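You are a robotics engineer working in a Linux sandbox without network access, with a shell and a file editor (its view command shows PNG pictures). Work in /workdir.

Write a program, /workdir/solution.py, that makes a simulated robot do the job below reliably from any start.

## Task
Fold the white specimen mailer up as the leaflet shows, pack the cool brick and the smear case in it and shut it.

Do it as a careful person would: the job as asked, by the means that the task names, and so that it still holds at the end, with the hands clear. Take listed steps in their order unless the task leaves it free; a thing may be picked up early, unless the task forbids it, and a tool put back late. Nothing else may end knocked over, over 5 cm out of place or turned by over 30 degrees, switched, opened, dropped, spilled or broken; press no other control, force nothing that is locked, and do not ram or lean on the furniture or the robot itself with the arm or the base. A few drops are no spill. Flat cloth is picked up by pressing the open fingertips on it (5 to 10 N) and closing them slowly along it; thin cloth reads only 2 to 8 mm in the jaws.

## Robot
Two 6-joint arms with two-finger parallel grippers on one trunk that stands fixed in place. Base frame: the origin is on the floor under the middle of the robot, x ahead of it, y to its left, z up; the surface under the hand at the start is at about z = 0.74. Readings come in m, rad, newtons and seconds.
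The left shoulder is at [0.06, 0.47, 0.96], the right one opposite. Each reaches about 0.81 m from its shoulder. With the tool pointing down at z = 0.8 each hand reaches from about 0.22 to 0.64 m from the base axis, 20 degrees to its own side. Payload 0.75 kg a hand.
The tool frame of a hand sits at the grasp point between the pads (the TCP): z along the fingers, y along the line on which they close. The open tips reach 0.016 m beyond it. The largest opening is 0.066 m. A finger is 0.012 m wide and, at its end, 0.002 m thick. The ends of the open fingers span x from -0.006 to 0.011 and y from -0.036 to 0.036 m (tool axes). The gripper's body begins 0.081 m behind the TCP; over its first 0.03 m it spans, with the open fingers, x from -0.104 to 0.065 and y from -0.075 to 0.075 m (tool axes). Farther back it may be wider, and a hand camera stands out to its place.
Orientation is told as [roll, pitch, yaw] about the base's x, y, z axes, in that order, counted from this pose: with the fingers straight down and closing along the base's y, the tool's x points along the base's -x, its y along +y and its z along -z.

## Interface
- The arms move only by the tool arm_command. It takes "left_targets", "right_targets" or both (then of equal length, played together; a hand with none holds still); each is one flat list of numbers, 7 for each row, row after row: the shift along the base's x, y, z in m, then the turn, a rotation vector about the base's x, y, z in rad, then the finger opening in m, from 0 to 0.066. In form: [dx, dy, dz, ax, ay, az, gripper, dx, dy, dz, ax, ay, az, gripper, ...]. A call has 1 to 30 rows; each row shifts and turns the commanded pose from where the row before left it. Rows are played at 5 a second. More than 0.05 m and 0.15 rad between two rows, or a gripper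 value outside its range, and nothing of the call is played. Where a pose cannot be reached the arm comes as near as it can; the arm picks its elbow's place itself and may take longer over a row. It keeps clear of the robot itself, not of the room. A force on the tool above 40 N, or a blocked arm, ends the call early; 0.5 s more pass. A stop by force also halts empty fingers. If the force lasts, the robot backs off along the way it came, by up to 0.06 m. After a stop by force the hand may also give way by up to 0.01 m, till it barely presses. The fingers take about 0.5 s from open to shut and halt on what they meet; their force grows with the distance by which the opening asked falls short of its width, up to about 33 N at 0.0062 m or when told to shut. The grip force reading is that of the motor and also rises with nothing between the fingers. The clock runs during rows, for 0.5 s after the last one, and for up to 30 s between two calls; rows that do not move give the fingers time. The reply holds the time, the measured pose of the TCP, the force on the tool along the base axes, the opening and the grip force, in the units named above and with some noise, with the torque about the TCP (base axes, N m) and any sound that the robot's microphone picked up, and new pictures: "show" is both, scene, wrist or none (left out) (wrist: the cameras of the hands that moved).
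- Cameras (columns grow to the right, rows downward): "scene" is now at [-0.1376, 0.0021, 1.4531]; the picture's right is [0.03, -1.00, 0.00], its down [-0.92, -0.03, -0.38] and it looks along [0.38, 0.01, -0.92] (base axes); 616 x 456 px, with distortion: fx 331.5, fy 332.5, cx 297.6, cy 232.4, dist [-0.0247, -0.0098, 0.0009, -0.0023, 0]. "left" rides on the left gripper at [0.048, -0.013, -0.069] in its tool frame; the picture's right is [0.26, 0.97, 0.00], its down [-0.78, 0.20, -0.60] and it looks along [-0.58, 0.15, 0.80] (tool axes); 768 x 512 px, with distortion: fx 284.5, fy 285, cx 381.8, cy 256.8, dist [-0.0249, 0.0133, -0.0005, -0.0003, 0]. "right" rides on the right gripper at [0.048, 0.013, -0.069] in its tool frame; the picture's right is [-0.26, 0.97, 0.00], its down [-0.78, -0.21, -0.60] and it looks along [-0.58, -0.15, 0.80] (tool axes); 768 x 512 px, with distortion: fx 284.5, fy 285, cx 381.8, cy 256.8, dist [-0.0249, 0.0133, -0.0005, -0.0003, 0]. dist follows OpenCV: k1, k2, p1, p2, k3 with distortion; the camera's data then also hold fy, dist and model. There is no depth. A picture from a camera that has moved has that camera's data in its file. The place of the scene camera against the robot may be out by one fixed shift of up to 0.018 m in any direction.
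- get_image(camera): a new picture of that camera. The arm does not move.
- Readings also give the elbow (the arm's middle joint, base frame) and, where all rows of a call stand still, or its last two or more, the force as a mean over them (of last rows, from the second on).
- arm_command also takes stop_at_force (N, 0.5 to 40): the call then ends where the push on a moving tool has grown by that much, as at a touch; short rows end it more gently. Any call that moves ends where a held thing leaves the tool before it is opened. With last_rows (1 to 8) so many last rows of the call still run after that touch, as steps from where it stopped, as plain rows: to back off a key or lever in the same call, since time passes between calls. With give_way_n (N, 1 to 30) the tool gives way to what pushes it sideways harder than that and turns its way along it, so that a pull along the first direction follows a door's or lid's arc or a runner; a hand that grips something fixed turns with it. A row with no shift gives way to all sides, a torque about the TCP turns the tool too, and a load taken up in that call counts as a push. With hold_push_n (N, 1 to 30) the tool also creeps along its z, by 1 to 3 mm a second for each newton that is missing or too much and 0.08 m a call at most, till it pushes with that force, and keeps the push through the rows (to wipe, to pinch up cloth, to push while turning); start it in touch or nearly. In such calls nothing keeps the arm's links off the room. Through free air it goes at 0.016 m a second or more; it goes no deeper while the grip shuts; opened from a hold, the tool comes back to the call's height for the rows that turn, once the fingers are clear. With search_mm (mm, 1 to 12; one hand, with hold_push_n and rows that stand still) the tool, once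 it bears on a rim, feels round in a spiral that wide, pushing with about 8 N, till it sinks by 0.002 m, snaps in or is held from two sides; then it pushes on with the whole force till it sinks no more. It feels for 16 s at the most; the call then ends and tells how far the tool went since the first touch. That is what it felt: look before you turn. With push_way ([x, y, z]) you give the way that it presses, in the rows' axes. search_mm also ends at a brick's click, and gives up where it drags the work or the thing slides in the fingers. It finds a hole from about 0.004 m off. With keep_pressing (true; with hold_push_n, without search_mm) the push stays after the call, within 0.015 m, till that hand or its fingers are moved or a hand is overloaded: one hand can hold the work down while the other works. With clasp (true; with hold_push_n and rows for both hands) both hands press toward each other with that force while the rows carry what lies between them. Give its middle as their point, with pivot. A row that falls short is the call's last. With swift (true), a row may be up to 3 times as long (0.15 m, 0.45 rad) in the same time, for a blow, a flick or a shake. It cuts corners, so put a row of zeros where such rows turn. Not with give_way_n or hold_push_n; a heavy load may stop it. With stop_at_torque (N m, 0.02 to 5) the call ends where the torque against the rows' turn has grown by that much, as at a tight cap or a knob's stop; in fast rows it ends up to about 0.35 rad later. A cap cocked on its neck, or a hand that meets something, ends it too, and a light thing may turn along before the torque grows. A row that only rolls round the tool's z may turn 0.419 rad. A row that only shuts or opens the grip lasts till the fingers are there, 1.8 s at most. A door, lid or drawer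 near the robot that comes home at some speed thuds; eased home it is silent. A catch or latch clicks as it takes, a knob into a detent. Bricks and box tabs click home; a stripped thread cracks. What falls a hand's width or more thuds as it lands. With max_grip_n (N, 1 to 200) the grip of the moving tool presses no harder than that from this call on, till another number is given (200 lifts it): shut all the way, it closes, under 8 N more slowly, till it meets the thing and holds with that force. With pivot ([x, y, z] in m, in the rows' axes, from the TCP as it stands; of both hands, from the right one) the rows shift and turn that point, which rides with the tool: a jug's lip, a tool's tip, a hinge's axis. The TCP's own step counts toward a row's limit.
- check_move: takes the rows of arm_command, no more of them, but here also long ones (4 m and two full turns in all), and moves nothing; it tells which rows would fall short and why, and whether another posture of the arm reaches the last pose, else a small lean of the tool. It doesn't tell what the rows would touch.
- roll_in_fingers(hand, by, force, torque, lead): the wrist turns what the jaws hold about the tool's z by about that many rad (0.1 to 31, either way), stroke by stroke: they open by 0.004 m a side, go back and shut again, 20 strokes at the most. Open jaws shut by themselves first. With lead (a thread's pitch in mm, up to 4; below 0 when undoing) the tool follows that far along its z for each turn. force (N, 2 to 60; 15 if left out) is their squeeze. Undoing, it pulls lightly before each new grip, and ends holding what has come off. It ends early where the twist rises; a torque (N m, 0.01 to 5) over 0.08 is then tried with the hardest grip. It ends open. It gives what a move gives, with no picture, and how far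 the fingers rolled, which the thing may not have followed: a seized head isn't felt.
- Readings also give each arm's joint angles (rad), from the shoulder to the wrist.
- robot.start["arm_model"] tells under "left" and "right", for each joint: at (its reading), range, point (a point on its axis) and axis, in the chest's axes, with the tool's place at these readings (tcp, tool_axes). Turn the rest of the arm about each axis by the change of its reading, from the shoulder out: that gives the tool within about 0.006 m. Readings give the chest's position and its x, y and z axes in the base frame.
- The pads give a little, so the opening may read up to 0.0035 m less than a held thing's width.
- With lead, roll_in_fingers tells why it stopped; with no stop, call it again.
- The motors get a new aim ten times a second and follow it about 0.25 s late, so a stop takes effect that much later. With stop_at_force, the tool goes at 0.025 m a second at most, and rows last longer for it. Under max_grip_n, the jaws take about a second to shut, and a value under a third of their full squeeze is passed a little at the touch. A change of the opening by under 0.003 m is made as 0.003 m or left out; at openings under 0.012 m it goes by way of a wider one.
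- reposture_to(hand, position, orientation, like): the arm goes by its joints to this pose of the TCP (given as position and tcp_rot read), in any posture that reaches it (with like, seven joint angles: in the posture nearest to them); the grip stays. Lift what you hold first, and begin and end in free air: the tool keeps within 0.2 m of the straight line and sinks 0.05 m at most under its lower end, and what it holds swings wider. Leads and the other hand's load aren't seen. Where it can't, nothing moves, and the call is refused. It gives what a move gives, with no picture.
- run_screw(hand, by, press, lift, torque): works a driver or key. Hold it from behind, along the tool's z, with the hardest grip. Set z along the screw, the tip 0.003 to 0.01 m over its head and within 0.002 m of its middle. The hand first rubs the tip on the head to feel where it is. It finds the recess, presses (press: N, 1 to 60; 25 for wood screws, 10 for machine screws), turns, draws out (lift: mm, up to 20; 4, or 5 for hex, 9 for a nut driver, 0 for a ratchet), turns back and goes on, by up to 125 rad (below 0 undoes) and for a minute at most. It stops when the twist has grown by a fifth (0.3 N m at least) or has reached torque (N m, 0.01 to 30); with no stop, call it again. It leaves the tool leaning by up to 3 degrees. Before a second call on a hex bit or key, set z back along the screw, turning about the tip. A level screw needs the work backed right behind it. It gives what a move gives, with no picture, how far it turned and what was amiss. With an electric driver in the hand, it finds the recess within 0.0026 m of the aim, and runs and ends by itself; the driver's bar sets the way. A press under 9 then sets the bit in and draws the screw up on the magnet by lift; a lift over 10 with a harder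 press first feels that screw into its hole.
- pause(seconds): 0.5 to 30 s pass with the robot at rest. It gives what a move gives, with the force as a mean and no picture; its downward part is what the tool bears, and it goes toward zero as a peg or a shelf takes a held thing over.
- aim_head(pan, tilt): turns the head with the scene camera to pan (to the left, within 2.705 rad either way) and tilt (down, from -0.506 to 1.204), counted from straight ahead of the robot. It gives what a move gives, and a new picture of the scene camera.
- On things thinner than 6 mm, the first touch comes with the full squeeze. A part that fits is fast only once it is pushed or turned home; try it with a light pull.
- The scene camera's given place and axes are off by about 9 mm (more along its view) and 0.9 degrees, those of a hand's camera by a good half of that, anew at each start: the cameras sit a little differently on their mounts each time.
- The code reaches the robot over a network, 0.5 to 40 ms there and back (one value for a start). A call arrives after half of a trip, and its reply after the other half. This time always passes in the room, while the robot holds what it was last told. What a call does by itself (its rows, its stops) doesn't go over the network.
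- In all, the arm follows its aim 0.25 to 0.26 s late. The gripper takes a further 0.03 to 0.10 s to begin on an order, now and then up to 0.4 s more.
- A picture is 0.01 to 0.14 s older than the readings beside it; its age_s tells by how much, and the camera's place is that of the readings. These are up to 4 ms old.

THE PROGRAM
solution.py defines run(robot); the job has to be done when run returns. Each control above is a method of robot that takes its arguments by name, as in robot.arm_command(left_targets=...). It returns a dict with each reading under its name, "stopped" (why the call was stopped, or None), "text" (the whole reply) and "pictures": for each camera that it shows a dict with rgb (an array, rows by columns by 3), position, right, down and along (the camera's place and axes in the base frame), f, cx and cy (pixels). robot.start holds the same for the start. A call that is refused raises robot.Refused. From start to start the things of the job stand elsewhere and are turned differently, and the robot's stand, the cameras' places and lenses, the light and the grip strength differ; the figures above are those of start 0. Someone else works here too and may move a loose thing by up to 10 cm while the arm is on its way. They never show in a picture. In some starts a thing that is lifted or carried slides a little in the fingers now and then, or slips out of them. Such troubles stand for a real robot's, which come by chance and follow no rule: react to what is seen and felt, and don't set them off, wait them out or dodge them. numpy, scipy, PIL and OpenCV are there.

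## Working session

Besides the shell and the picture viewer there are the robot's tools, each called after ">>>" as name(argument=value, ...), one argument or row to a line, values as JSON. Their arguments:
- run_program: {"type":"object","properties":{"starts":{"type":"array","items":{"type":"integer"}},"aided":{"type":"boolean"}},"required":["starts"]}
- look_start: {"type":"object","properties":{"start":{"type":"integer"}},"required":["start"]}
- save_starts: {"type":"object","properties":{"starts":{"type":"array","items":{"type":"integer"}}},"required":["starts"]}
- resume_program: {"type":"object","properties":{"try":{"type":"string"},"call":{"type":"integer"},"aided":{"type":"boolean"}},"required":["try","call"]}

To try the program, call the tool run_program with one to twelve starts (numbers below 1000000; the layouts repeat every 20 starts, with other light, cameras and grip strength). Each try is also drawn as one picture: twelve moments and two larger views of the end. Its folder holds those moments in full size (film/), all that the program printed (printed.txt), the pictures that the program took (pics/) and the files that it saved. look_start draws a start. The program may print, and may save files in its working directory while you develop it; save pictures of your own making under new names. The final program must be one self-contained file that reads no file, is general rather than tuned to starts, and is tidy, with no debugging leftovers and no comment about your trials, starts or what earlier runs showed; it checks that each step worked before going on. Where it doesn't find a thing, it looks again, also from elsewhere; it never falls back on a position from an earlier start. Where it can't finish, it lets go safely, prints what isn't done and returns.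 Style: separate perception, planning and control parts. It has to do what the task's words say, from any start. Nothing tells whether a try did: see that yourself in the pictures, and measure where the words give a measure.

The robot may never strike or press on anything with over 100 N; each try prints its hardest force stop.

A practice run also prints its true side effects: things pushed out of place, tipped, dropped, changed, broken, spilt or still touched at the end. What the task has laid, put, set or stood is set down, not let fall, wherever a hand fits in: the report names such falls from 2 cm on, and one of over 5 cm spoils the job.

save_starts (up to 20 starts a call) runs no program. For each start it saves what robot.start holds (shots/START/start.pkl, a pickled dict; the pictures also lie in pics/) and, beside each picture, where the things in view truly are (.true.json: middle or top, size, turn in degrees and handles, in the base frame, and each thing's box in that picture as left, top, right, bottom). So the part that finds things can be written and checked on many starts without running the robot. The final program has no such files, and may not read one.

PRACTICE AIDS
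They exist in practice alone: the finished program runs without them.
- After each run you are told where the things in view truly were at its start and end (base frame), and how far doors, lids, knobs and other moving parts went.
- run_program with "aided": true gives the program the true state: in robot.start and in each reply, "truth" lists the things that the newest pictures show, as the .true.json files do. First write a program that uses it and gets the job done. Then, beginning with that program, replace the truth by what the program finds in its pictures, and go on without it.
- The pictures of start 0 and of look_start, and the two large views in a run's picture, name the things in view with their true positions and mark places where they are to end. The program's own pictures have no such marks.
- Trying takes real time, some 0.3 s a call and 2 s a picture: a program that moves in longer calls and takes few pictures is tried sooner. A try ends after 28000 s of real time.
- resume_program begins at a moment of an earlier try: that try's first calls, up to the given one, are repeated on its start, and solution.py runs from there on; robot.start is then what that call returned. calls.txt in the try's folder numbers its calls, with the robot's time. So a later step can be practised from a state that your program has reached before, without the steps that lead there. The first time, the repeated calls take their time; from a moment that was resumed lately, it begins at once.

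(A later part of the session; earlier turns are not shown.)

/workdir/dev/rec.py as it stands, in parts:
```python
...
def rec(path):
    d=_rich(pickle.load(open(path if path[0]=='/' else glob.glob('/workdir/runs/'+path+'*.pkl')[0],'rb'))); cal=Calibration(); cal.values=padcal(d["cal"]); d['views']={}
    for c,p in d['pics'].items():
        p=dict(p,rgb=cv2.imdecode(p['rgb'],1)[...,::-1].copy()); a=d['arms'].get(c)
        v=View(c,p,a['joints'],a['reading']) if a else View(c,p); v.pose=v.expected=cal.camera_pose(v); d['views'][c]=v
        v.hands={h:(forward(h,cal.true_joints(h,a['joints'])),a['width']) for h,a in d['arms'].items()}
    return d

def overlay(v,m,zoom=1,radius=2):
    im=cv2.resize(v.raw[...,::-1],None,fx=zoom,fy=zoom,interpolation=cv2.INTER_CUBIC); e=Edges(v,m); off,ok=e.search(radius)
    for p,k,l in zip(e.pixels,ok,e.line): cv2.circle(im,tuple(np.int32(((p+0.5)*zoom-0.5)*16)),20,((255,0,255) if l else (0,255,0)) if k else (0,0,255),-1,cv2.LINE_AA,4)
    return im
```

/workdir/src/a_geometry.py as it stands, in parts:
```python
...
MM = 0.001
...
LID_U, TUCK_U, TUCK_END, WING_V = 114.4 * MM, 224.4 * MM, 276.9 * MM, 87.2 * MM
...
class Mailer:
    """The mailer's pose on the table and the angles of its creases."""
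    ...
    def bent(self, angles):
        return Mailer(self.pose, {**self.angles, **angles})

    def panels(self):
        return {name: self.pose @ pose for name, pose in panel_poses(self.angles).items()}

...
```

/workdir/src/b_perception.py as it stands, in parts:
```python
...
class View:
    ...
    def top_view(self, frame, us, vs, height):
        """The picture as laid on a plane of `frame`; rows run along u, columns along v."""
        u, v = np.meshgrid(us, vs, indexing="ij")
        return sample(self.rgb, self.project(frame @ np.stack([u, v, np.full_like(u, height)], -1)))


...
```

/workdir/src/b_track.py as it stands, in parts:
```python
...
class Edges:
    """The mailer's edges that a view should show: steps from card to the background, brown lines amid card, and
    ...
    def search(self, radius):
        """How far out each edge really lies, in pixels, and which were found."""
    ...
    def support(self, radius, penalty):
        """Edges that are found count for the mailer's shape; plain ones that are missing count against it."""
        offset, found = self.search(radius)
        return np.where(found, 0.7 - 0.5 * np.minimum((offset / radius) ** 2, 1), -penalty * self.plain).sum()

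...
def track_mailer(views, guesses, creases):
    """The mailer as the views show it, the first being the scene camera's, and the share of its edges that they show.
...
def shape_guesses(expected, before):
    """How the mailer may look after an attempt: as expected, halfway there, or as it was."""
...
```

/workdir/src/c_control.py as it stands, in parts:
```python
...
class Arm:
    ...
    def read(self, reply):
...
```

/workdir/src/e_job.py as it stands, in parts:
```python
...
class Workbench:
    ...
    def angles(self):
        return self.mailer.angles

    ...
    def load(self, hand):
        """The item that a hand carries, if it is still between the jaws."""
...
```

```bash
cd /workdir && for f in runs/0[89]*/printed.txt runs/1*/printed.txt; do grep -H "shut lid" $f | sed -E 's/<[^>]*>//g' | cut -c6-200; done | tail -70; cat dev/rec.py
```

```text
082_start0/printed.txt:@583 shut lid: z -1.0,  #606 393 -3 1° front=88 back=92 lid=92 tuck=85;
082_start4/printed.txt:@596 shut lid: z -0.8,
082_start7/printed.txt:@623 shut lid: z -1.6, #649 393 4 1° front=88 back=92 lid=91 tuck=86;
083_start4/printed.txt:@596 shut lid: z -0.9,
086_start1/printed.txt:@618 shut lid: z -2.3, #645 395 -4 -2° front=89 back=92 lid=91 tuck=86;
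086_start10/printed.txt:@617 shut lid: z -0.7, #640 399 -1 -2° front=88 back=92 lid=92 tuck=85;
086_start13/printed.txt:@607 shut lid: z -0.2,  #631 394 4 1° front=88 back=92 lid=92 tuck=86;
086_start15/printed.txt:@655 shut lid: z -0.6, #677 392 0 0° front=88 back=92 lid=91 tuck=86;
086_start8/printed.txt:@730 shut lid: z -0.5,  #753 399 -2 -1° front=89 back=92 lid=91 tuck=86;
087_start11/printed.txt:@623 shut lid: z -0.3, #646 393 2 0° front=89 back=92 lid=91 tuck=86;
087_start14/printed.txt:@541 shut lid: z -0.8, #565 394 -3 1° front=88 back=92 lid=84(true 91) tuck=89;
087_start2/printed.txt:@605 shut lid: z -1.2, #629 395 -5 -0° front=88 back=92 lid=91 tuck=86;
087_start5/printed.txt:@560 shut lid: z -0.5,  #584 395 -3 -1° front=89 back=92 lid=91 tuck=86;
087_start6/printed.txt:@573 shut lid: z -1.3, #599 396 -2 -0° front=88 back=92 lid=91 tuck=86;
087_start9/printed.txt:@543 shut lid: z -0.7,  #567 398 -4 -2° front=89 back=92 lid=91 tuck=86;
094_start201/printed.txt:@624 shut lid: z -1.0, #652 392 -2 -1° front=88 back=92 lid=91 tuck=86;
094_start207/printed.txt:@649 shut lid: z -0.5, #672 393 8 2° front=89 back=92 lid=91 tuck=86;
094_start208/printed.txt:@626 shut lid: z -0.8, #655 393 -8 -2° front=88 back=92 lid=92 tuck=86;
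094_start210/printed.txt:@602 shut lid: z -1.0, #629 397 0 1° front=89 back=92 lid=91 tuck=86;
094_start212/printed.txt:@585 shut lid: z -1.0, #614 395 -3 -2° front=88 back=92 lid=91 tuck=86;
094_start213/printed.txt:@622 shut lid: z -0.9, #647 392 1 -1° front=89 back=92 lid=91 tuck=86;
094_start215/printed.txt:@612 shut lid: z -0.9, #635 396 2 0° front=88 back=92 lid=92 tuck=86;
094_start216/printed.txt:@576 shut lid: z -0.2,   #604 393 0 1° front=89 back=92 lid=91 tuck=86;
108_start212/printed.txt:@594 shut lid:Setback while trying to shut the lid: the mailer was moved
108_start212/printed.txt:@602 shut lid AGAIN: #615 395 -3 -2° c0.83; z -0.8, #643 395 -3 -2° front=88 back=90 lid=84 tuck=87(true 94) c0.83;
108_start212/printed.txt:@643 shut lid AGAIN: z -1.1, #661 396 -3 -2° front=88 back=90 lid=84 tuck=86(true 94) c0.84;
108_start212/printed.txt:@661 shut lid AGAIN: z -0.8, #678 396 -3 -2° front=90 back=90 lid=84 tuck=102(true 94);
import os; os.chdir('/tmp')
exec(open('/workdir/dev/lib.py').read())
def rec(path):
    d=_rich(pickle.load(open(path if path[0]=='/' else glob.glob('/workdir/runs/'+path+'*.pkl')[0],'rb'))); cal=Calibration(); cal.values=padcal(d["cal"]); d['views']={}
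    for c,p in d['pics'].items():
        p=dict(p,rgb=cv2.imdecode(p['rgb'],1)[...,::-1].copy()); a=d['arms'].get(c)
        v=View(c,p,a['joints'],a['reading']) if a else View(c,p); v.pose=v.expected=cal.camera_pose(v); d['views'][c]=v
        v.hands={h:(forward(h,cal.true_joints(h,a['joints'])),a['width']) for h,a in d['arms'].items()}
    return d

def overlay(v,m,zoom=1,radius=2):
    im=cv2.resize(v.raw[...,::-1],None,fx=zoom,fy=zoom,interpolation=cv2.INTER_CUBIC); e=Edges(v,m); off,ok=e.search(radius)
    for p,k,l in zip(e.pixels,ok,e.line): cv2.circle(im,tuple(np.int32(((p+0.5)*zoom-0.5)*16)),20,((255,0,255) if l else (0,255,0)) if k else (0,0,255),-1,cv2.LINE_AA,4)
    return im
```

```bash
cd /workdir && python3 - <<'E'
import cv2,numpy as np
d='runs/113_start408/pics/'
rows=[]
for a in (671,740):
    s=cv2.imread(d+f'{a}_scene.png'); l=cv2.imread(d+f'{a+1}_left.png'); r=cv2.imread(d+f'{a+2}_right.png')
    s=cv2.resize(s[170:298,240:368],None,fx=4,fy=4,interpolation=cv2.INTER_CUBIC)
    rows.append(np.hstack([s,l[::-1,::-1],r[::-1,::-1]]))
cv2.imwrite('/tmp/a.png',np.vstack(rows))
E
```

```text
(no output)
```

View /tmp/a.png

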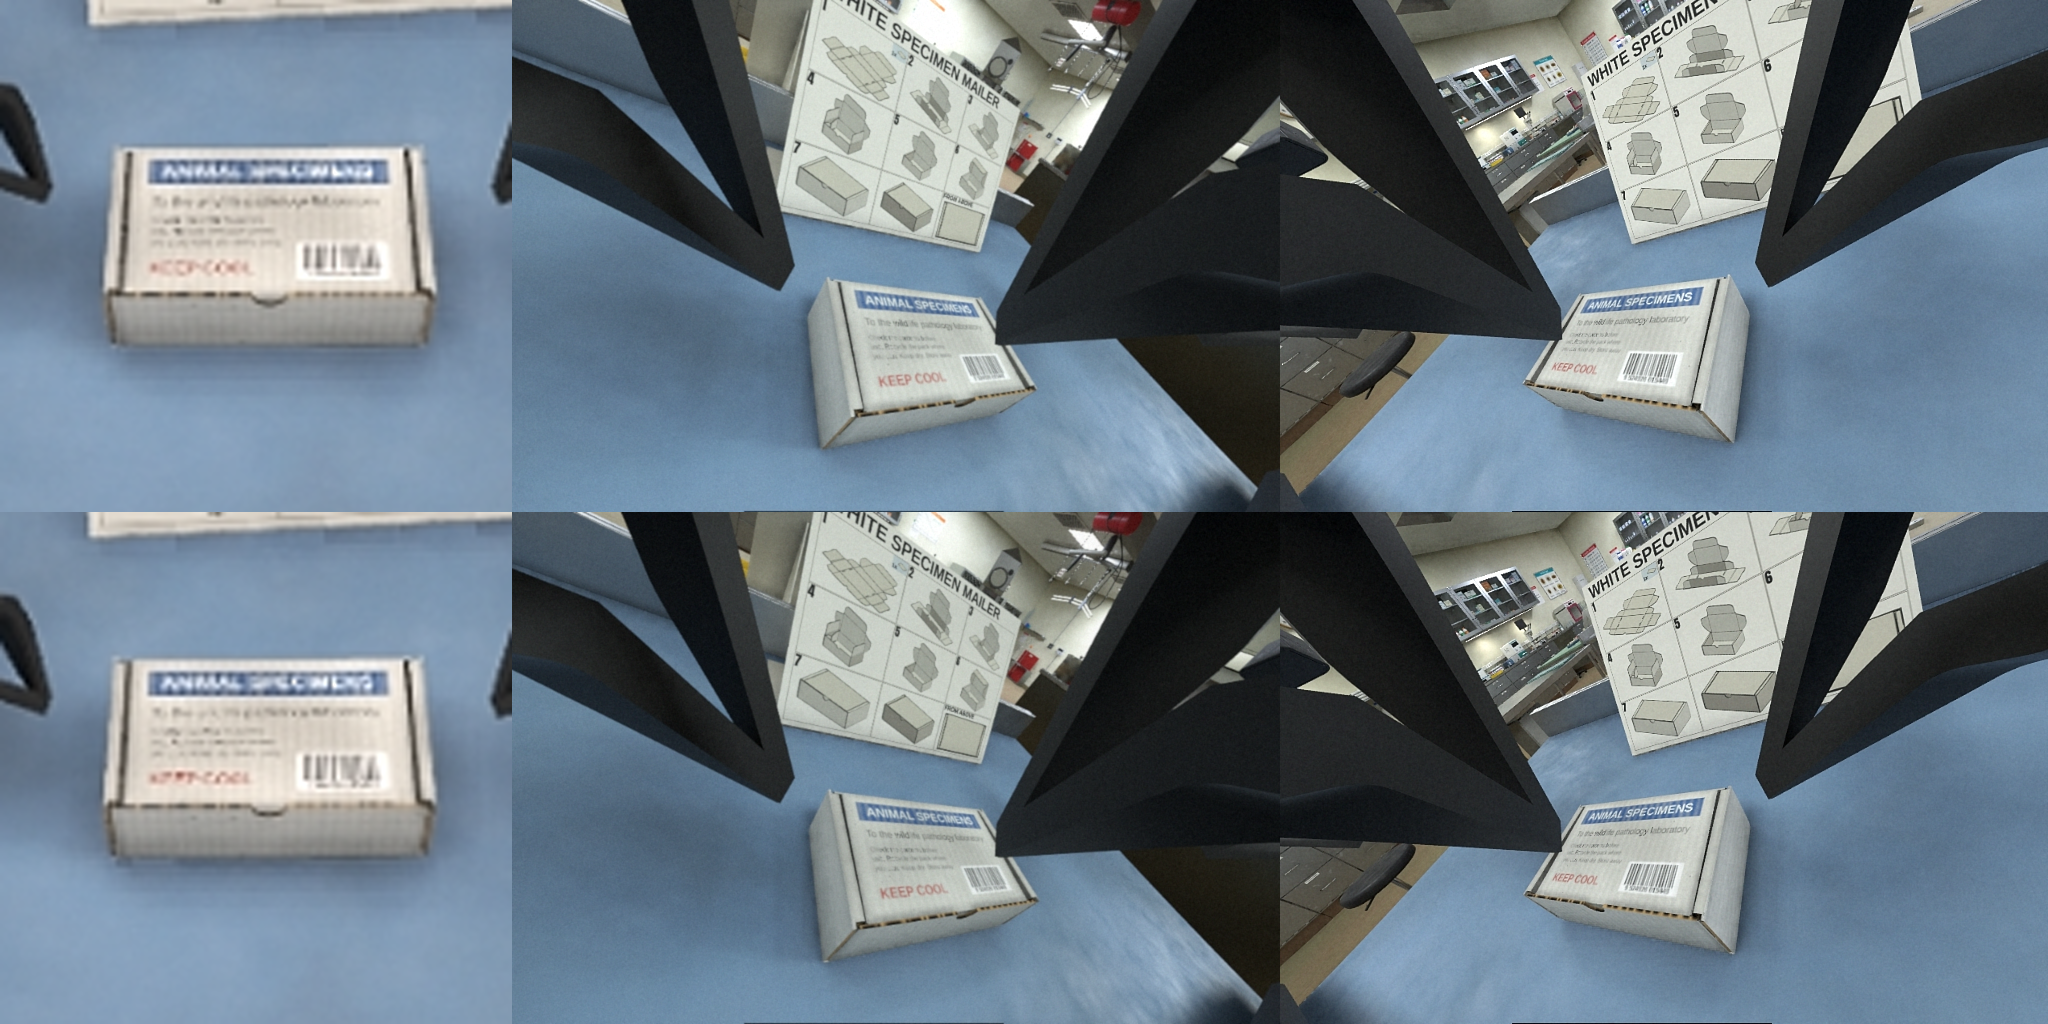

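```bash
cd /workdir && cat > /tmp/t.py <<'E'
exec(open('/workdir/dev/rec.py').read())
rows=[]
for f in ('087_start14/m_565','108_start212/m_643','094_start208/m_655'):
    d=rec(f); V=[d['views'][c] for c in ('scene','left','right')]
    m0=Mailer(d['prior']['pose'],d['prior']['angles'])
    m,cert=track_mailer(V,shape_guesses(m0,d.get('before') or {**m0.angles,'lid':-30,'tuck':63}),d['creases'])
    print(f,{c:round(m.angles[c],1) for c in d['creases']},cert,{c:d['A'].get(c) for c in d['creases']})
    for lid in range(75,97,3):
        s=m.bent({'lid':lid})
        print(lid,[ (len(Edges(v,s).pixels),int(Edges(v,s).search(3)[1].sum()),round(Edges(v,s).support(3.0,1.2),1)) for v in V], round(sum(Edges(v,s).support(3.0,1.2) for v in V),1))
    for lid in (84,):
        s=m.bent({'lid':lid})
        rows.append(np.hstack([overlay(V[0],s,5)[5*190:5*190+500,5*240:5*370]]+[overlay(v,s,2)[::-1,::-1][480:980,a:a+560] for v,a in zip(V[1:],(540,440))]))
cv2.imwrite('/tmp/a.png',np.vstack(rows))
E
python3 /tmp/t.py
```

```text
087_start14/m_565 {'front': np.float64(88.4), 'back': np.float64(92.2), 'lid': np.float64(84.0), 'tuck': np.float64(89.1)} 0.8848797250859106 {'front': 89.1, 'back': 91.3, 'lid': 91.1, 'tuck': 88.5}
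75 [(173, 168, np.float64(96.4)), (154, 130, np.float64(55.8)), (156, 123, np.float64(41.4))] 193.5
78 [(195, 185, np.float64(94.4)), (163, 139, np.float64(61.3)), (165, 132, np.float64(47.3))] 203.0
81 [(194, 191, np.float64(108.2)), (163, 143, np.float64(70.2)), (161, 137, np.float64(61.2))] 239.5
84 [(194, 191, np.float64(111.2)), (194, 180, np.float64(104.5)), (194, 178, np.float64(100.9))] 316.5
87 [(194, 191, np.float64(112.8)), (182, 173, np.float64(105.4)), (182, 168, np.float64(96.3))] 314.5
90 [(171, 168, np.float64(98.8)), (172, 165, np.float64(104.0)), (172, 159, np.float64(93.3))] 296.0
93 [(171, 168, np.float64(98.8)), (185, 178, np.float64(113.3)), (185, 173, np.float64(104.3))] 316.3
96 [(171, 168, np.float64(98.8)), (186, 179, np.float64(113.7)), (186, 173, np.float64(103.1))] 315.6
108_start212/m_643 {'front': np.float64(89.6), 'back': np.float64(90.4), 'lid': np.float64(83.7), 'tuck': np.float64(111.0)} 0.8655575565274561 {'front': 89.6, 'back': 89.3, 'lid': 84.5, 'tuck': 94.1}
75 [(175, 169, np.float64(91.6)), (208, 175, np.float64(78.4)), (202, 169, np.float64(74.5))] 244.5
78 [(170, 167, np.float64(94.8)), (207, 177, np.float64(83.2)), (200, 169, np.float64(77.4))] 255.5
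81 [(170, 167, np.float64(94.8)), (207, 185, np.float64(96.8)), (202, 174, np.float64(83.3))] 275.0
84 [(169, 167, np.float64(96.0)), (208, 194, np.float64(114.2)), (196, 180, np.float64(102.4))] 312.7
87 [(169, 167, np.float64(96.0)), (204, 184, np.float64(97.4)), (199, 176, np.float64(90.7))] 284.1
90 [(169, 167, np.float64(96.0)), (161, 155, np.float64(97.2)), (156, 146, np.float64(86.6))] 279.8
93 [(169, 167, np.float64(96.0)), (190, 183, np.float64(115.5)), (185, 173, np.float64(103.0))] 314.5
96 [(169, 167, np.float64(96.0)), (190, 183, np.float64(115.5)), (185, 173, np.float64(103.0))] 314.5
094_start208/m_655 {'front': np.float64(88.4), 'back': np.float64(92.1), 'lid': np.float64(91.1), 'tuck': np.float64(85.9)} 0.9386696127210202 {'front': 89.1, 'back': 91.3, 'lid': 91.1, 'tuck': 88.5}
75 [(202, 198, np.float64(109.0)), (158, 125, np.float64(35.5)), (151, 125, np.float64(47.2))] 191.6
78 [(198, 192, np.float64(110.0)), (161, 123, np.float64(27.9)), (154, 130, np.float64(49.1))] 187.0
81 [(197, 192, np.float64(114.5)), (166, 133, np.float64(39.1)), (156, 140, np.float64(64.3))] 217.9
84 [(196, 192, np.float64(117.1)), (173, 150, np.float64(63.8)), (164, 155, np.float64(85.2))] 266.1
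87 [(196, 192, np.float64(117.8)), (161, 145, np.float64(74.9)), (154, 148, np.float64(89.1))] 281.8
90 [(196, 192, np.float64(117.9)), (202, 188, np.float64(111.3)), (199, 196, np.float64(129.3))] 358.5
93 [(196, 192, np.float64(117.9)), (192, 178, np.float64(104.7)), (186, 183, np.float64(120.6))] 343.2
96 [(196, 192, np.float64(117.9)), (192, 178, np.float64(104.7)), (186, 183, np.float64(120.6))] 343.1
```

View /tmp/a.png

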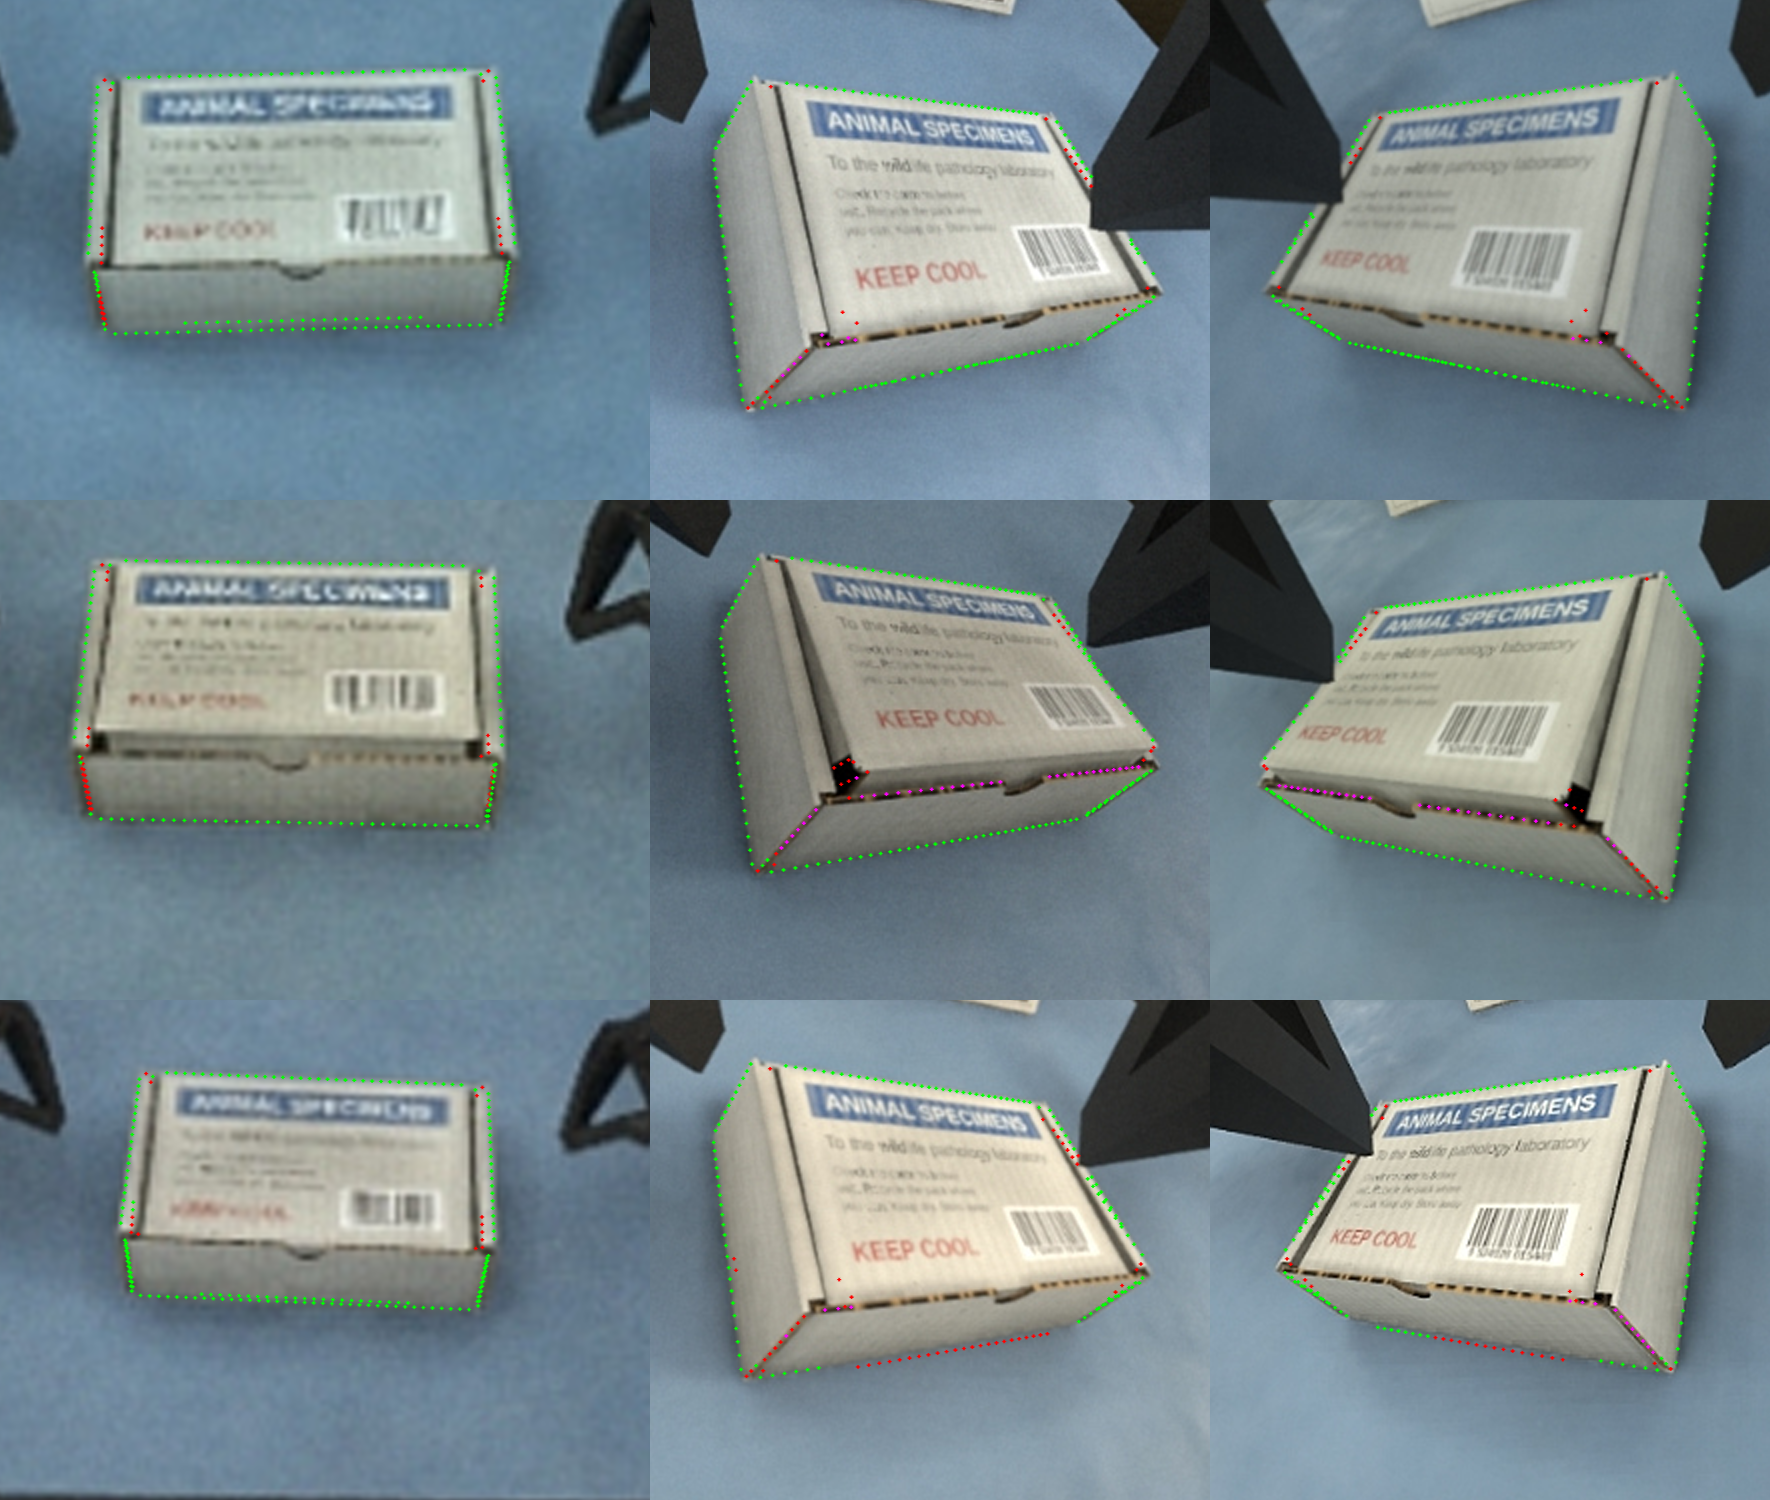

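```bash
cd /workdir && sed -n 1,110p src/b_perception.py; grep -n "class Item" -A32 src/a_geometry.py; grep -n "class Mailer" -A30 src/a_geometry.py; grep -n "TUCK_U\|^CARD\|INNER_END" src/a_geometry.py; grep -n "def mailer_panels" -A45 src/a_geometry.py
```

```text
# ======================================================================================
# Perception
# ======================================================================================

class View:
    """One picture with its lens, and the pose of its camera as read and as now believed."""

    def __init__(self, camera, picture, joints=None, tool=None):
        self.camera, self.joints = camera, joints
        self.focal = np.array([picture["f"], picture.get("fy", picture["f"])], float)
        self.centre = np.array([picture["cx"], picture["cy"]], float)
        self.dist = np.array(picture.get("dist", np.zeros(5)), float)
        axes = np.array([picture["right"], picture["down"], picture["along"]], float).T
        self.read = Pose(picture["position"], Rotation.from_matrix(axes).as_matrix())
        self.mount = None if tool is None else tool.inverse() @ self.read
        self.pose = self.expected = self.read
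        self.hands = {}
        self.raw = np.asarray(picture["rgb"])

    @cached_property
    def rgb(self):
        return cv2.GaussianBlur(self.raw.astype(np.float32), (0, 0), 0.7)

    @cached_property
    def tints(self):
        """The warmth of the table and of white card in this picture."""
        spots = np.mgrid[0.2:0.65:60j, -0.45:0.45:120j, TABLE_Z:TABLE_Z:1j].reshape(3, -1).T
        colours = sample(self.rgb, self.project(spots)[None])[0]
        return tints(colours)

    def whiteness(self, rgb):
        """The brightness of card; it falls to nothing on the blue table and on brown cut edges."""
        table, card = np.exp(self.tints)
        red, blue = rgb[..., 0], rgb[..., 2]
        return np.maximum(np.minimum((red - table * blue) / max(card - table, 0.15), 2 * blue - red / card), 0)

    def shows(self, points):
        """Which points are in the picture, and behind neither the robot's deck nor a hand."""
        pixels, local = self.project(points), self.pose.inverse() @ points
        seen = ((pixels > 8) & (pixels < np.array(self.raw.shape[1::-1]) - 8)).all(1)
        seen &= np.linalg.norm(local[:, :2], axis=1) < 1.7 * local[:, 2]
        rays = points - self.pose.p
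        if self.camera == "scene":
            seen &= self.pose.p[2] + rays[:, 2] * (PLATFORM_FRONT - 0.01 - self.pose.p[0]) / rays[:, 0] > PLATFORM_TOP - 0.01
        for hand, (tool, opening) in self.hands.items():
            eye, local = tool.inverse() @ self.expected.p, tool.inverse() @ points
            for solid in hand_solids(hand, round(opening / MM)):
                seen &= ~solid.hides(eye, local)
        return seen

    def project(self, points, pose=None):
        pose = pose or self.pose
        local = (points - pose.p) @ pose.R
        depth = np.maximum(local[..., 2], 1e-3)
        x, y = local[..., 0] / depth, local[..., 1] / depth
        k1, k2, p1, p2, k3 = self.dist
        r2 = np.minimum(x * x + y * y, 3.0)
        radial = 1 + r2 * (k1 + r2 * (k2 + r2 * k3))
        bent = np.stack([x * radial + 2 * p1 * x * y + p2 * (r2 + 2 * x * x),
                         y * radial + p1 * (r2 + 2 * y * y) + 2 * p2 * x * y], -1)
        return bent * self.focal + self.centre

    def rays(self, pixels):
        lens = np.array([[self.focal[0], 0, self.centre[0]], [0, self.focal[1], self.centre[1]], [0, 0, 1]])
        flat = cv2.undistortPoints(np.asarray(pixels, float).reshape(-1, 1, 2), lens, self.dist)[:, 0]
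        return np.c_[flat, np.ones(len(flat))] @ self.pose.R.T

    def on_level(self, pixels, z):
        rays = self.rays(pixels)
        return self.pose.p + rays * ((z - self.pose.p[2]) / rays[:, 2])[:, None]

    def top_view(self, frame, us, vs, height):
        """The picture as laid on a plane of `frame`; rows run along u, columns along v."""
        u, v = np.meshgrid(us, vs, indexing="ij")
        return sample(self.rgb, self.project(frame @ np.stack([u, v, np.full_like(u, height)], -1)))


def sample(image, pixels):
    grid = np.clip(pixels, -50, 5000).astype(np.float32)
    return cv2.remap(image, grid[..., 0], grid[..., 1], cv2.INTER_LINEAR, borderMode=cv2.BORDER_CONSTANT)


def warmth(rgb):
    """Red against blue: about 0 on card, clearly negative on the table, whatever the shade."""
    return np.log((rgb[..., 0] + 6) / (rgb[..., 2] + 6))


def tints(rgb):
    """The warmth of the table and of card, among colours that hold both."""
    grey, warm = rgb.mean(-1), warmth(rgb)
    lit = grey >= 0.42 * np.percentile(grey, 97)
    return np.percentile(warm[lit], 25), np.median(warm[rgb[..., 0] >= np.percentile(rgb[..., 0], 97)])


def card_or_table(rgb):
    """+1 where a top view shows card, -1 where it shows the table, 0 elsewhere."""
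    grey, warm = rgb.mean(-1), warmth(rgb)
    lit = grey > 0.42 * np.percentile(grey, 97)
    if lit.sum() < 50:
        return np.zeros(grey.shape, np.float32)
    cold, white = np.percentile(warm[lit], 15), np.median(warm[rgb[..., 0] >= np.percentile(rgb[..., 0], 96)])
    split = (cold + white) / 2
    return (lit * np.where(warm > split, 1.0 * (warm < white + 0.2), -1.0)).astype(np.float32)


def match_blank(view, frame, reach, turns, scales=(1.0,)):
    """Best match of the flat blank's shape near `frame`: (score, shift u, shift v, turn, scale)."""
    cell, half = 4 * MM, 0.32
351:class Item:
352-    """A flat block to be packed; the x axis of its pose runs along its length."""
353-
354-    def __init__(self, name, colour, size):
355-        self.name, self.colour, self.size = name, colour, size
356-        self.pose = None       # where it lies, if that is known
357-        self.hand = None       # the hand that carries it
358-        self.grip = None       # that hand's pose in the item's frame
359-
360-    def points(self):
361-        return self.pose @ (np.mgrid[-0.5:0.5:9j, -0.5:0.5:5j, 1:1:1j].reshape(3, -1).T * self.size)
362-
363-    def solid(self):
364-        """The carried item as a part of the hand."""
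365-        corners = self.grip.inverse() @ (np.mgrid[-0.5:0.5:2j, -0.5:0.5:2j, 0:1:2j].reshape(3, -1).T * self.size)
366-        return Solid(*corners[:, :, None] / MM)
334:class Mailer:
335-    """The mailer's pose on the table and the angles of its creases."""
336-
337-    def __init__(self, pose, angles=None):
338-        self.pose = pose
339-        self.angles = {**dict.fromkeys(CREASES, 0.0), **(angles or {})}
340-
341-    def bent(self, angles):
342-        return Mailer(self.pose, {**self.angles, **angles})
343-
344-    def panels(self):
345-        return {name: self.pose @ pose for name, pose in panel_poses(self.angles).items()}
346-
347-    def points(self):
348-        return np.vstack([pose @ panel_points(name) for name, pose in self.panels().items()])
349-
350-
351-class Item:
352-    """A flat block to be packed; the x axis of its pose runs along its length."""
353-
354-    def __init__(self, name, colour, size):
355-        self.name, self.colour, self.size = name, colour, size
356-        self.pose = None       # where it lies, if that is known
357-        self.hand = None       # the hand that carries it
358-        self.grip = None       # that hand's pose in the item's frame
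359-
360-    def points(self):
361-        return self.pose @ (np.mgrid[-0.5:0.5:9j, -0.5:0.5:5j, 1:1:1j].reshape(3, -1).T * self.size)
362-
363-    def solid(self):
364-        """The carried item as a part of the hand."""
249:CARD = 2.8 * MM
251:EAR_V, TOP_V, INNER_V, INNER_END = 94.8 * MM, 156.4 * MM, 163.1 * MM, 220.4 * MM
252:LID_U, TUCK_U, TUCK_END, WING_V = 114.4 * MM, 224.4 * MM, 276.9 * MM, 87.2 * MM
284:        "tuck": Panel("lid", (TUCK_U, 0), (0, -1), both_sides(
```

```bash
cd /workdir && cat > /tmp/t.py <<'E'
exec(open('/workdir/dev/rec.py').read())
def curve(views,mailer,angles):
    us, vs = np.arange(LID_U + 0.045, TUCK_U - 0.008, MM), np.arange(-0.07, 0.07, MM)
    def agreement(angle):
        plane = mailer.bent({"lid": angle}).panels()["lid"]
        greys = [np.log(view.top_view(plane, us, vs, 0).mean(-1)+30) for view in views]
        a, b = (np.clip(grey - cv2.GaussianBlur(grey, (0, 0), 4),-.15,.15) for grey in greys)
        return np.corrcoef(a.ravel(), b.ravel())[0,1]
    return np.array([agreement(a) for a in angles])
fs=[]
for f in sorted(glob.glob('/workdir/runs/*/m_*.pkl')):
    if f<'/workdir/runs/070': continue
    d=pickle.load(open(f,'rb'))
    if d['A'].get('lid',0)>30 and len(d['pics'])==3: fs.append(f)
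print(len(fs))
for f in fs:
    d=rec(f); V=[d['views'][c] for c in ('scene','left','right')]
    m0=Mailer(d['prior']['pose'],d['prior']['angles'])
    m,cert=track_mailer(V,shape_guesses(m0,d.get('before') or {**m0.angles,'lid':-30,'tuck':63}),('front','back','lid','tuck'))
    A=np.arange(60,98,.5); c=curve(V[1:],m,A); k=c.argmax(); far=c[abs(A-A[k])>2.5].max()
    print(f[14:-4],'true',round(d['A']['back']+d['A']['lid'],1),'edges',round(m.angles['back']+m.angles['lid'],1),'print',round(m.angles['back']+A[k],1),round(c[k],2),round(far,2),flush=True)
E
python3 /tmp/t.py
```

```text
33
070_start1/m_439 true 182.4 edges 176.2 print 182.2 0.88 0.51
071_start3/m_654 true 140.3 edges 180.9 print 162.4 0.04 0.03
074_start3/m_667 true 140.6 edges 139.5 print 152.8 0.05 0.02
076_start3/m_657 true 182.4 edges 183.3 print 182.5 0.88 0.5
079_start16/m_912 true 182.4 edges 183.1 print 182.5 0.91 0.48
082_start0/m_606 true 182.4 edges 183.3 print 182.4 0.93 0.5
082_start4/m_620 true 182.3 edges 199.1 print 186.0 0.05 0.05
082_start4/m_623 true 182.2 edges 145.1 print 203.8 0.12 0.03
082_start4/m_626 true 182.1 edges 115.6 print 199.1 0.04 0.03
082_start7/m_649 true 182.4 edges 182.4 print 182.7 0.88 0.46
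083_start4/m_633 true 182.4 edges 182.9 print 182.2 0.86 0.52
086_start1/m_645 true 182.4 edges 183.4 print 182.5 0.91 0.47
086_start10/m_640 true 182.4 edges 183.9 print 182.4 0.93 0.52
086_start13/m_631 true 182.4 edges 183.7 print 182.5 0.93 0.52
086_start15/m_677 true 182.4 edges 183.2 print 182.6 0.9 0.5
086_start8/m_753 true 182.4 edges 182.6 print 182.3 0.87 0.47
087_start11/m_646 true 182.4 edges 183.0 print 182.7 0.77 0.45
087_start14/m_565 true 182.4 edges 176.1 print 182.2 0.89 0.52
087_start2/m_629 true 182.4 edges 182.9 print 182.2 0.88 0.52
087_start5/m_584 true 182.4 edges 183.1 print 182.6 0.91 0.5
087_start6/m_599 true 182.4 edges 183.4 print 182.6 0.91 0.48
087_start9/m_567 true 182.4 edges 183.5 print 182.6 0.89 0.47
094_start201/m_652 true 182.4 edges 183.5 print 182.6 0.89 0.48
094_start207/m_672 true 182.4 edges 183.1 print 182.6 0.89 0.49
094_start208/m_655 true 182.4 edges 183.2 print 182.6 0.88 0.47
094_start210/m_629 true 182.4 edges 182.7 print 182.7 0.82 0.45
094_start212/m_614 true 182.4 edges 182.9 print 182.3 0.91 0.5
094_start213/m_647 true 182.4 edges 183.2 print 182.5 0.8 0.46
094_start215/m_635 true 182.4 edges 184.0 print 182.5 0.83 0.45
094_start216/m_604 true 182.4 edges 183.4 print 182.6 0.74 0.4
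108_start212/m_643 true 173.8 edges 174.1 print 173.9 0.9 0.48
108_start212/m_661 true 173.8 edges 174.0 print 173.6 0.88 0.48
108_start212/m_678 true 173.8 edges 174.1 print 173.8 0.89 0.52
```

```bash
cd /workdir && python3 - <<'E'
s=open('/tmp/t.py').read().split('fs=[]')[0]
exec(s)
rows=[]
for f in ('071_start3/m_654','074_start3/m_667','082_start4/m_620'):
    d=rec(f); V=[d['views'][c] for c in ('scene','left','right')]
    m0=Mailer(d['prior']['pose'],d['prior']['angles']); print({k:round(v) for k,v in m0.angles.items()}, d.get('before'))
    m,cert=track_mailer(V,shape_guesses(m0,d.get('before') or {**m0.angles,'lid':-30,'tuck':63}),('front','back','lid','tuck'))
    A=np.arange(20,98,1.); c=curve(V[1:],m,A); k=c.argmax(); far=c[abs(A-A[k])>2.5].max()
    print(f,cert,'true',round(d['A']['back']+d['A']['lid'],1),'edges',round(m.angles['back']+m.angles['lid'],1),'print',round(m.angles['back']+A[k],1),round(c[k],2),round(far,2),flush=True)
    rows.append(np.hstack([overlay(V[0],m,3)[3*125:3*125+512,3*200:3*400]]+[overlay(v,m)[::-1,::-1] for v in V[1:]]))
cv2.imwrite('/tmp/a.png',cv2.resize(np.vstack(rows),None,fx=.8,fy=.8,interpolation=cv2.INTER_AREA))
E
```

```text
{'front': 89, 'back': 89, 'lid': 90, 'tuck': 88, 'left front ear': 88, 'left back ear': 91, 'left wing': 93, 'left outer': 90, 'left top': 81, 'left inner': 99, 'right front ear': 88, 'right back ear': 90, 'right wing': 93, 'right outer': 90, 'right top': 81, 'right inner': 99} None
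071_start3/m_654 0.7653465438669804 true 140.3 edges 180.9 print 150.9 0.05 0.04
{'front': 89, 'back': 89, 'lid': 90, 'tuck': 88, 'left front ear': 88, 'left back ear': 91, 'left wing': 93, 'left outer': 90, 'left top': 81, 'left inner': 99, 'right front ear': 88, 'right back ear': 90, 'right wing': 93, 'right outer': 90, 'right top': 81, 'right inner': 99} {'front': np.float64(89.00451193101583), 'back': np.float64(91.52272375540291), 'lid': np.float64(-40.32510036061477), 'tuck': np.float64(64.72870997281295), 'left front ear': np.float64(87.54119718274421), 'left back ear': np.float64(91.19802607304388), 'left wing': np.float64(92.83198060505013), 'left outer': 90, 'left top': 81, 'left inner': 99, 'right front ear': np.float64(87.74429850846968), 'right back ear': np.float64(90.2492002696905), 'right wing': np.float64(92.86043026362206), 'right outer': 90, 'right top': 81, 'right inner': 99}
074_start3/m_667 0.821594953770982 true 140.6 edges 139.5 print 152.8 0.05 0.04
{'front': 89, 'back': 89, 'lid': 90, 'tuck': 88, 'left front ear': 90, 'left back ear': 86, 'left wing': 93, 'left outer': 90, 'left top': 88, 'left inner': 92, 'right front ear': 89, 'right back ear': 88, 'right wing': 93, 'right outer': 90, 'right top': 88, 'right inner': 92} {'front': np.float64(89.12647205564373), 'back': np.float64(90.48987838458716), 'lid': np.float64(-33.615466166418514), 'tuck': np.float64(64.33013163672913), 'left front ear': np.float64(89.61501322352868), 'left back ear': np.float64(86.17430672207998), 'left wing': np.float64(92.86081970270955), 'left outer': 90, 'left top': 88, 'left inner': 92, 'right front ear': np.float64(89.49098049017672), 'right back ear': np.float64(87.8016339961915), 'right wing': np.float64(93.05398278962714), 'right outer': 90, 'right top': 88, 'right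 inner': 92}
082_start4/m_620 0.3592741168044495 true 182.3 edges 199.1 print 137.0 0.09 0.05
```

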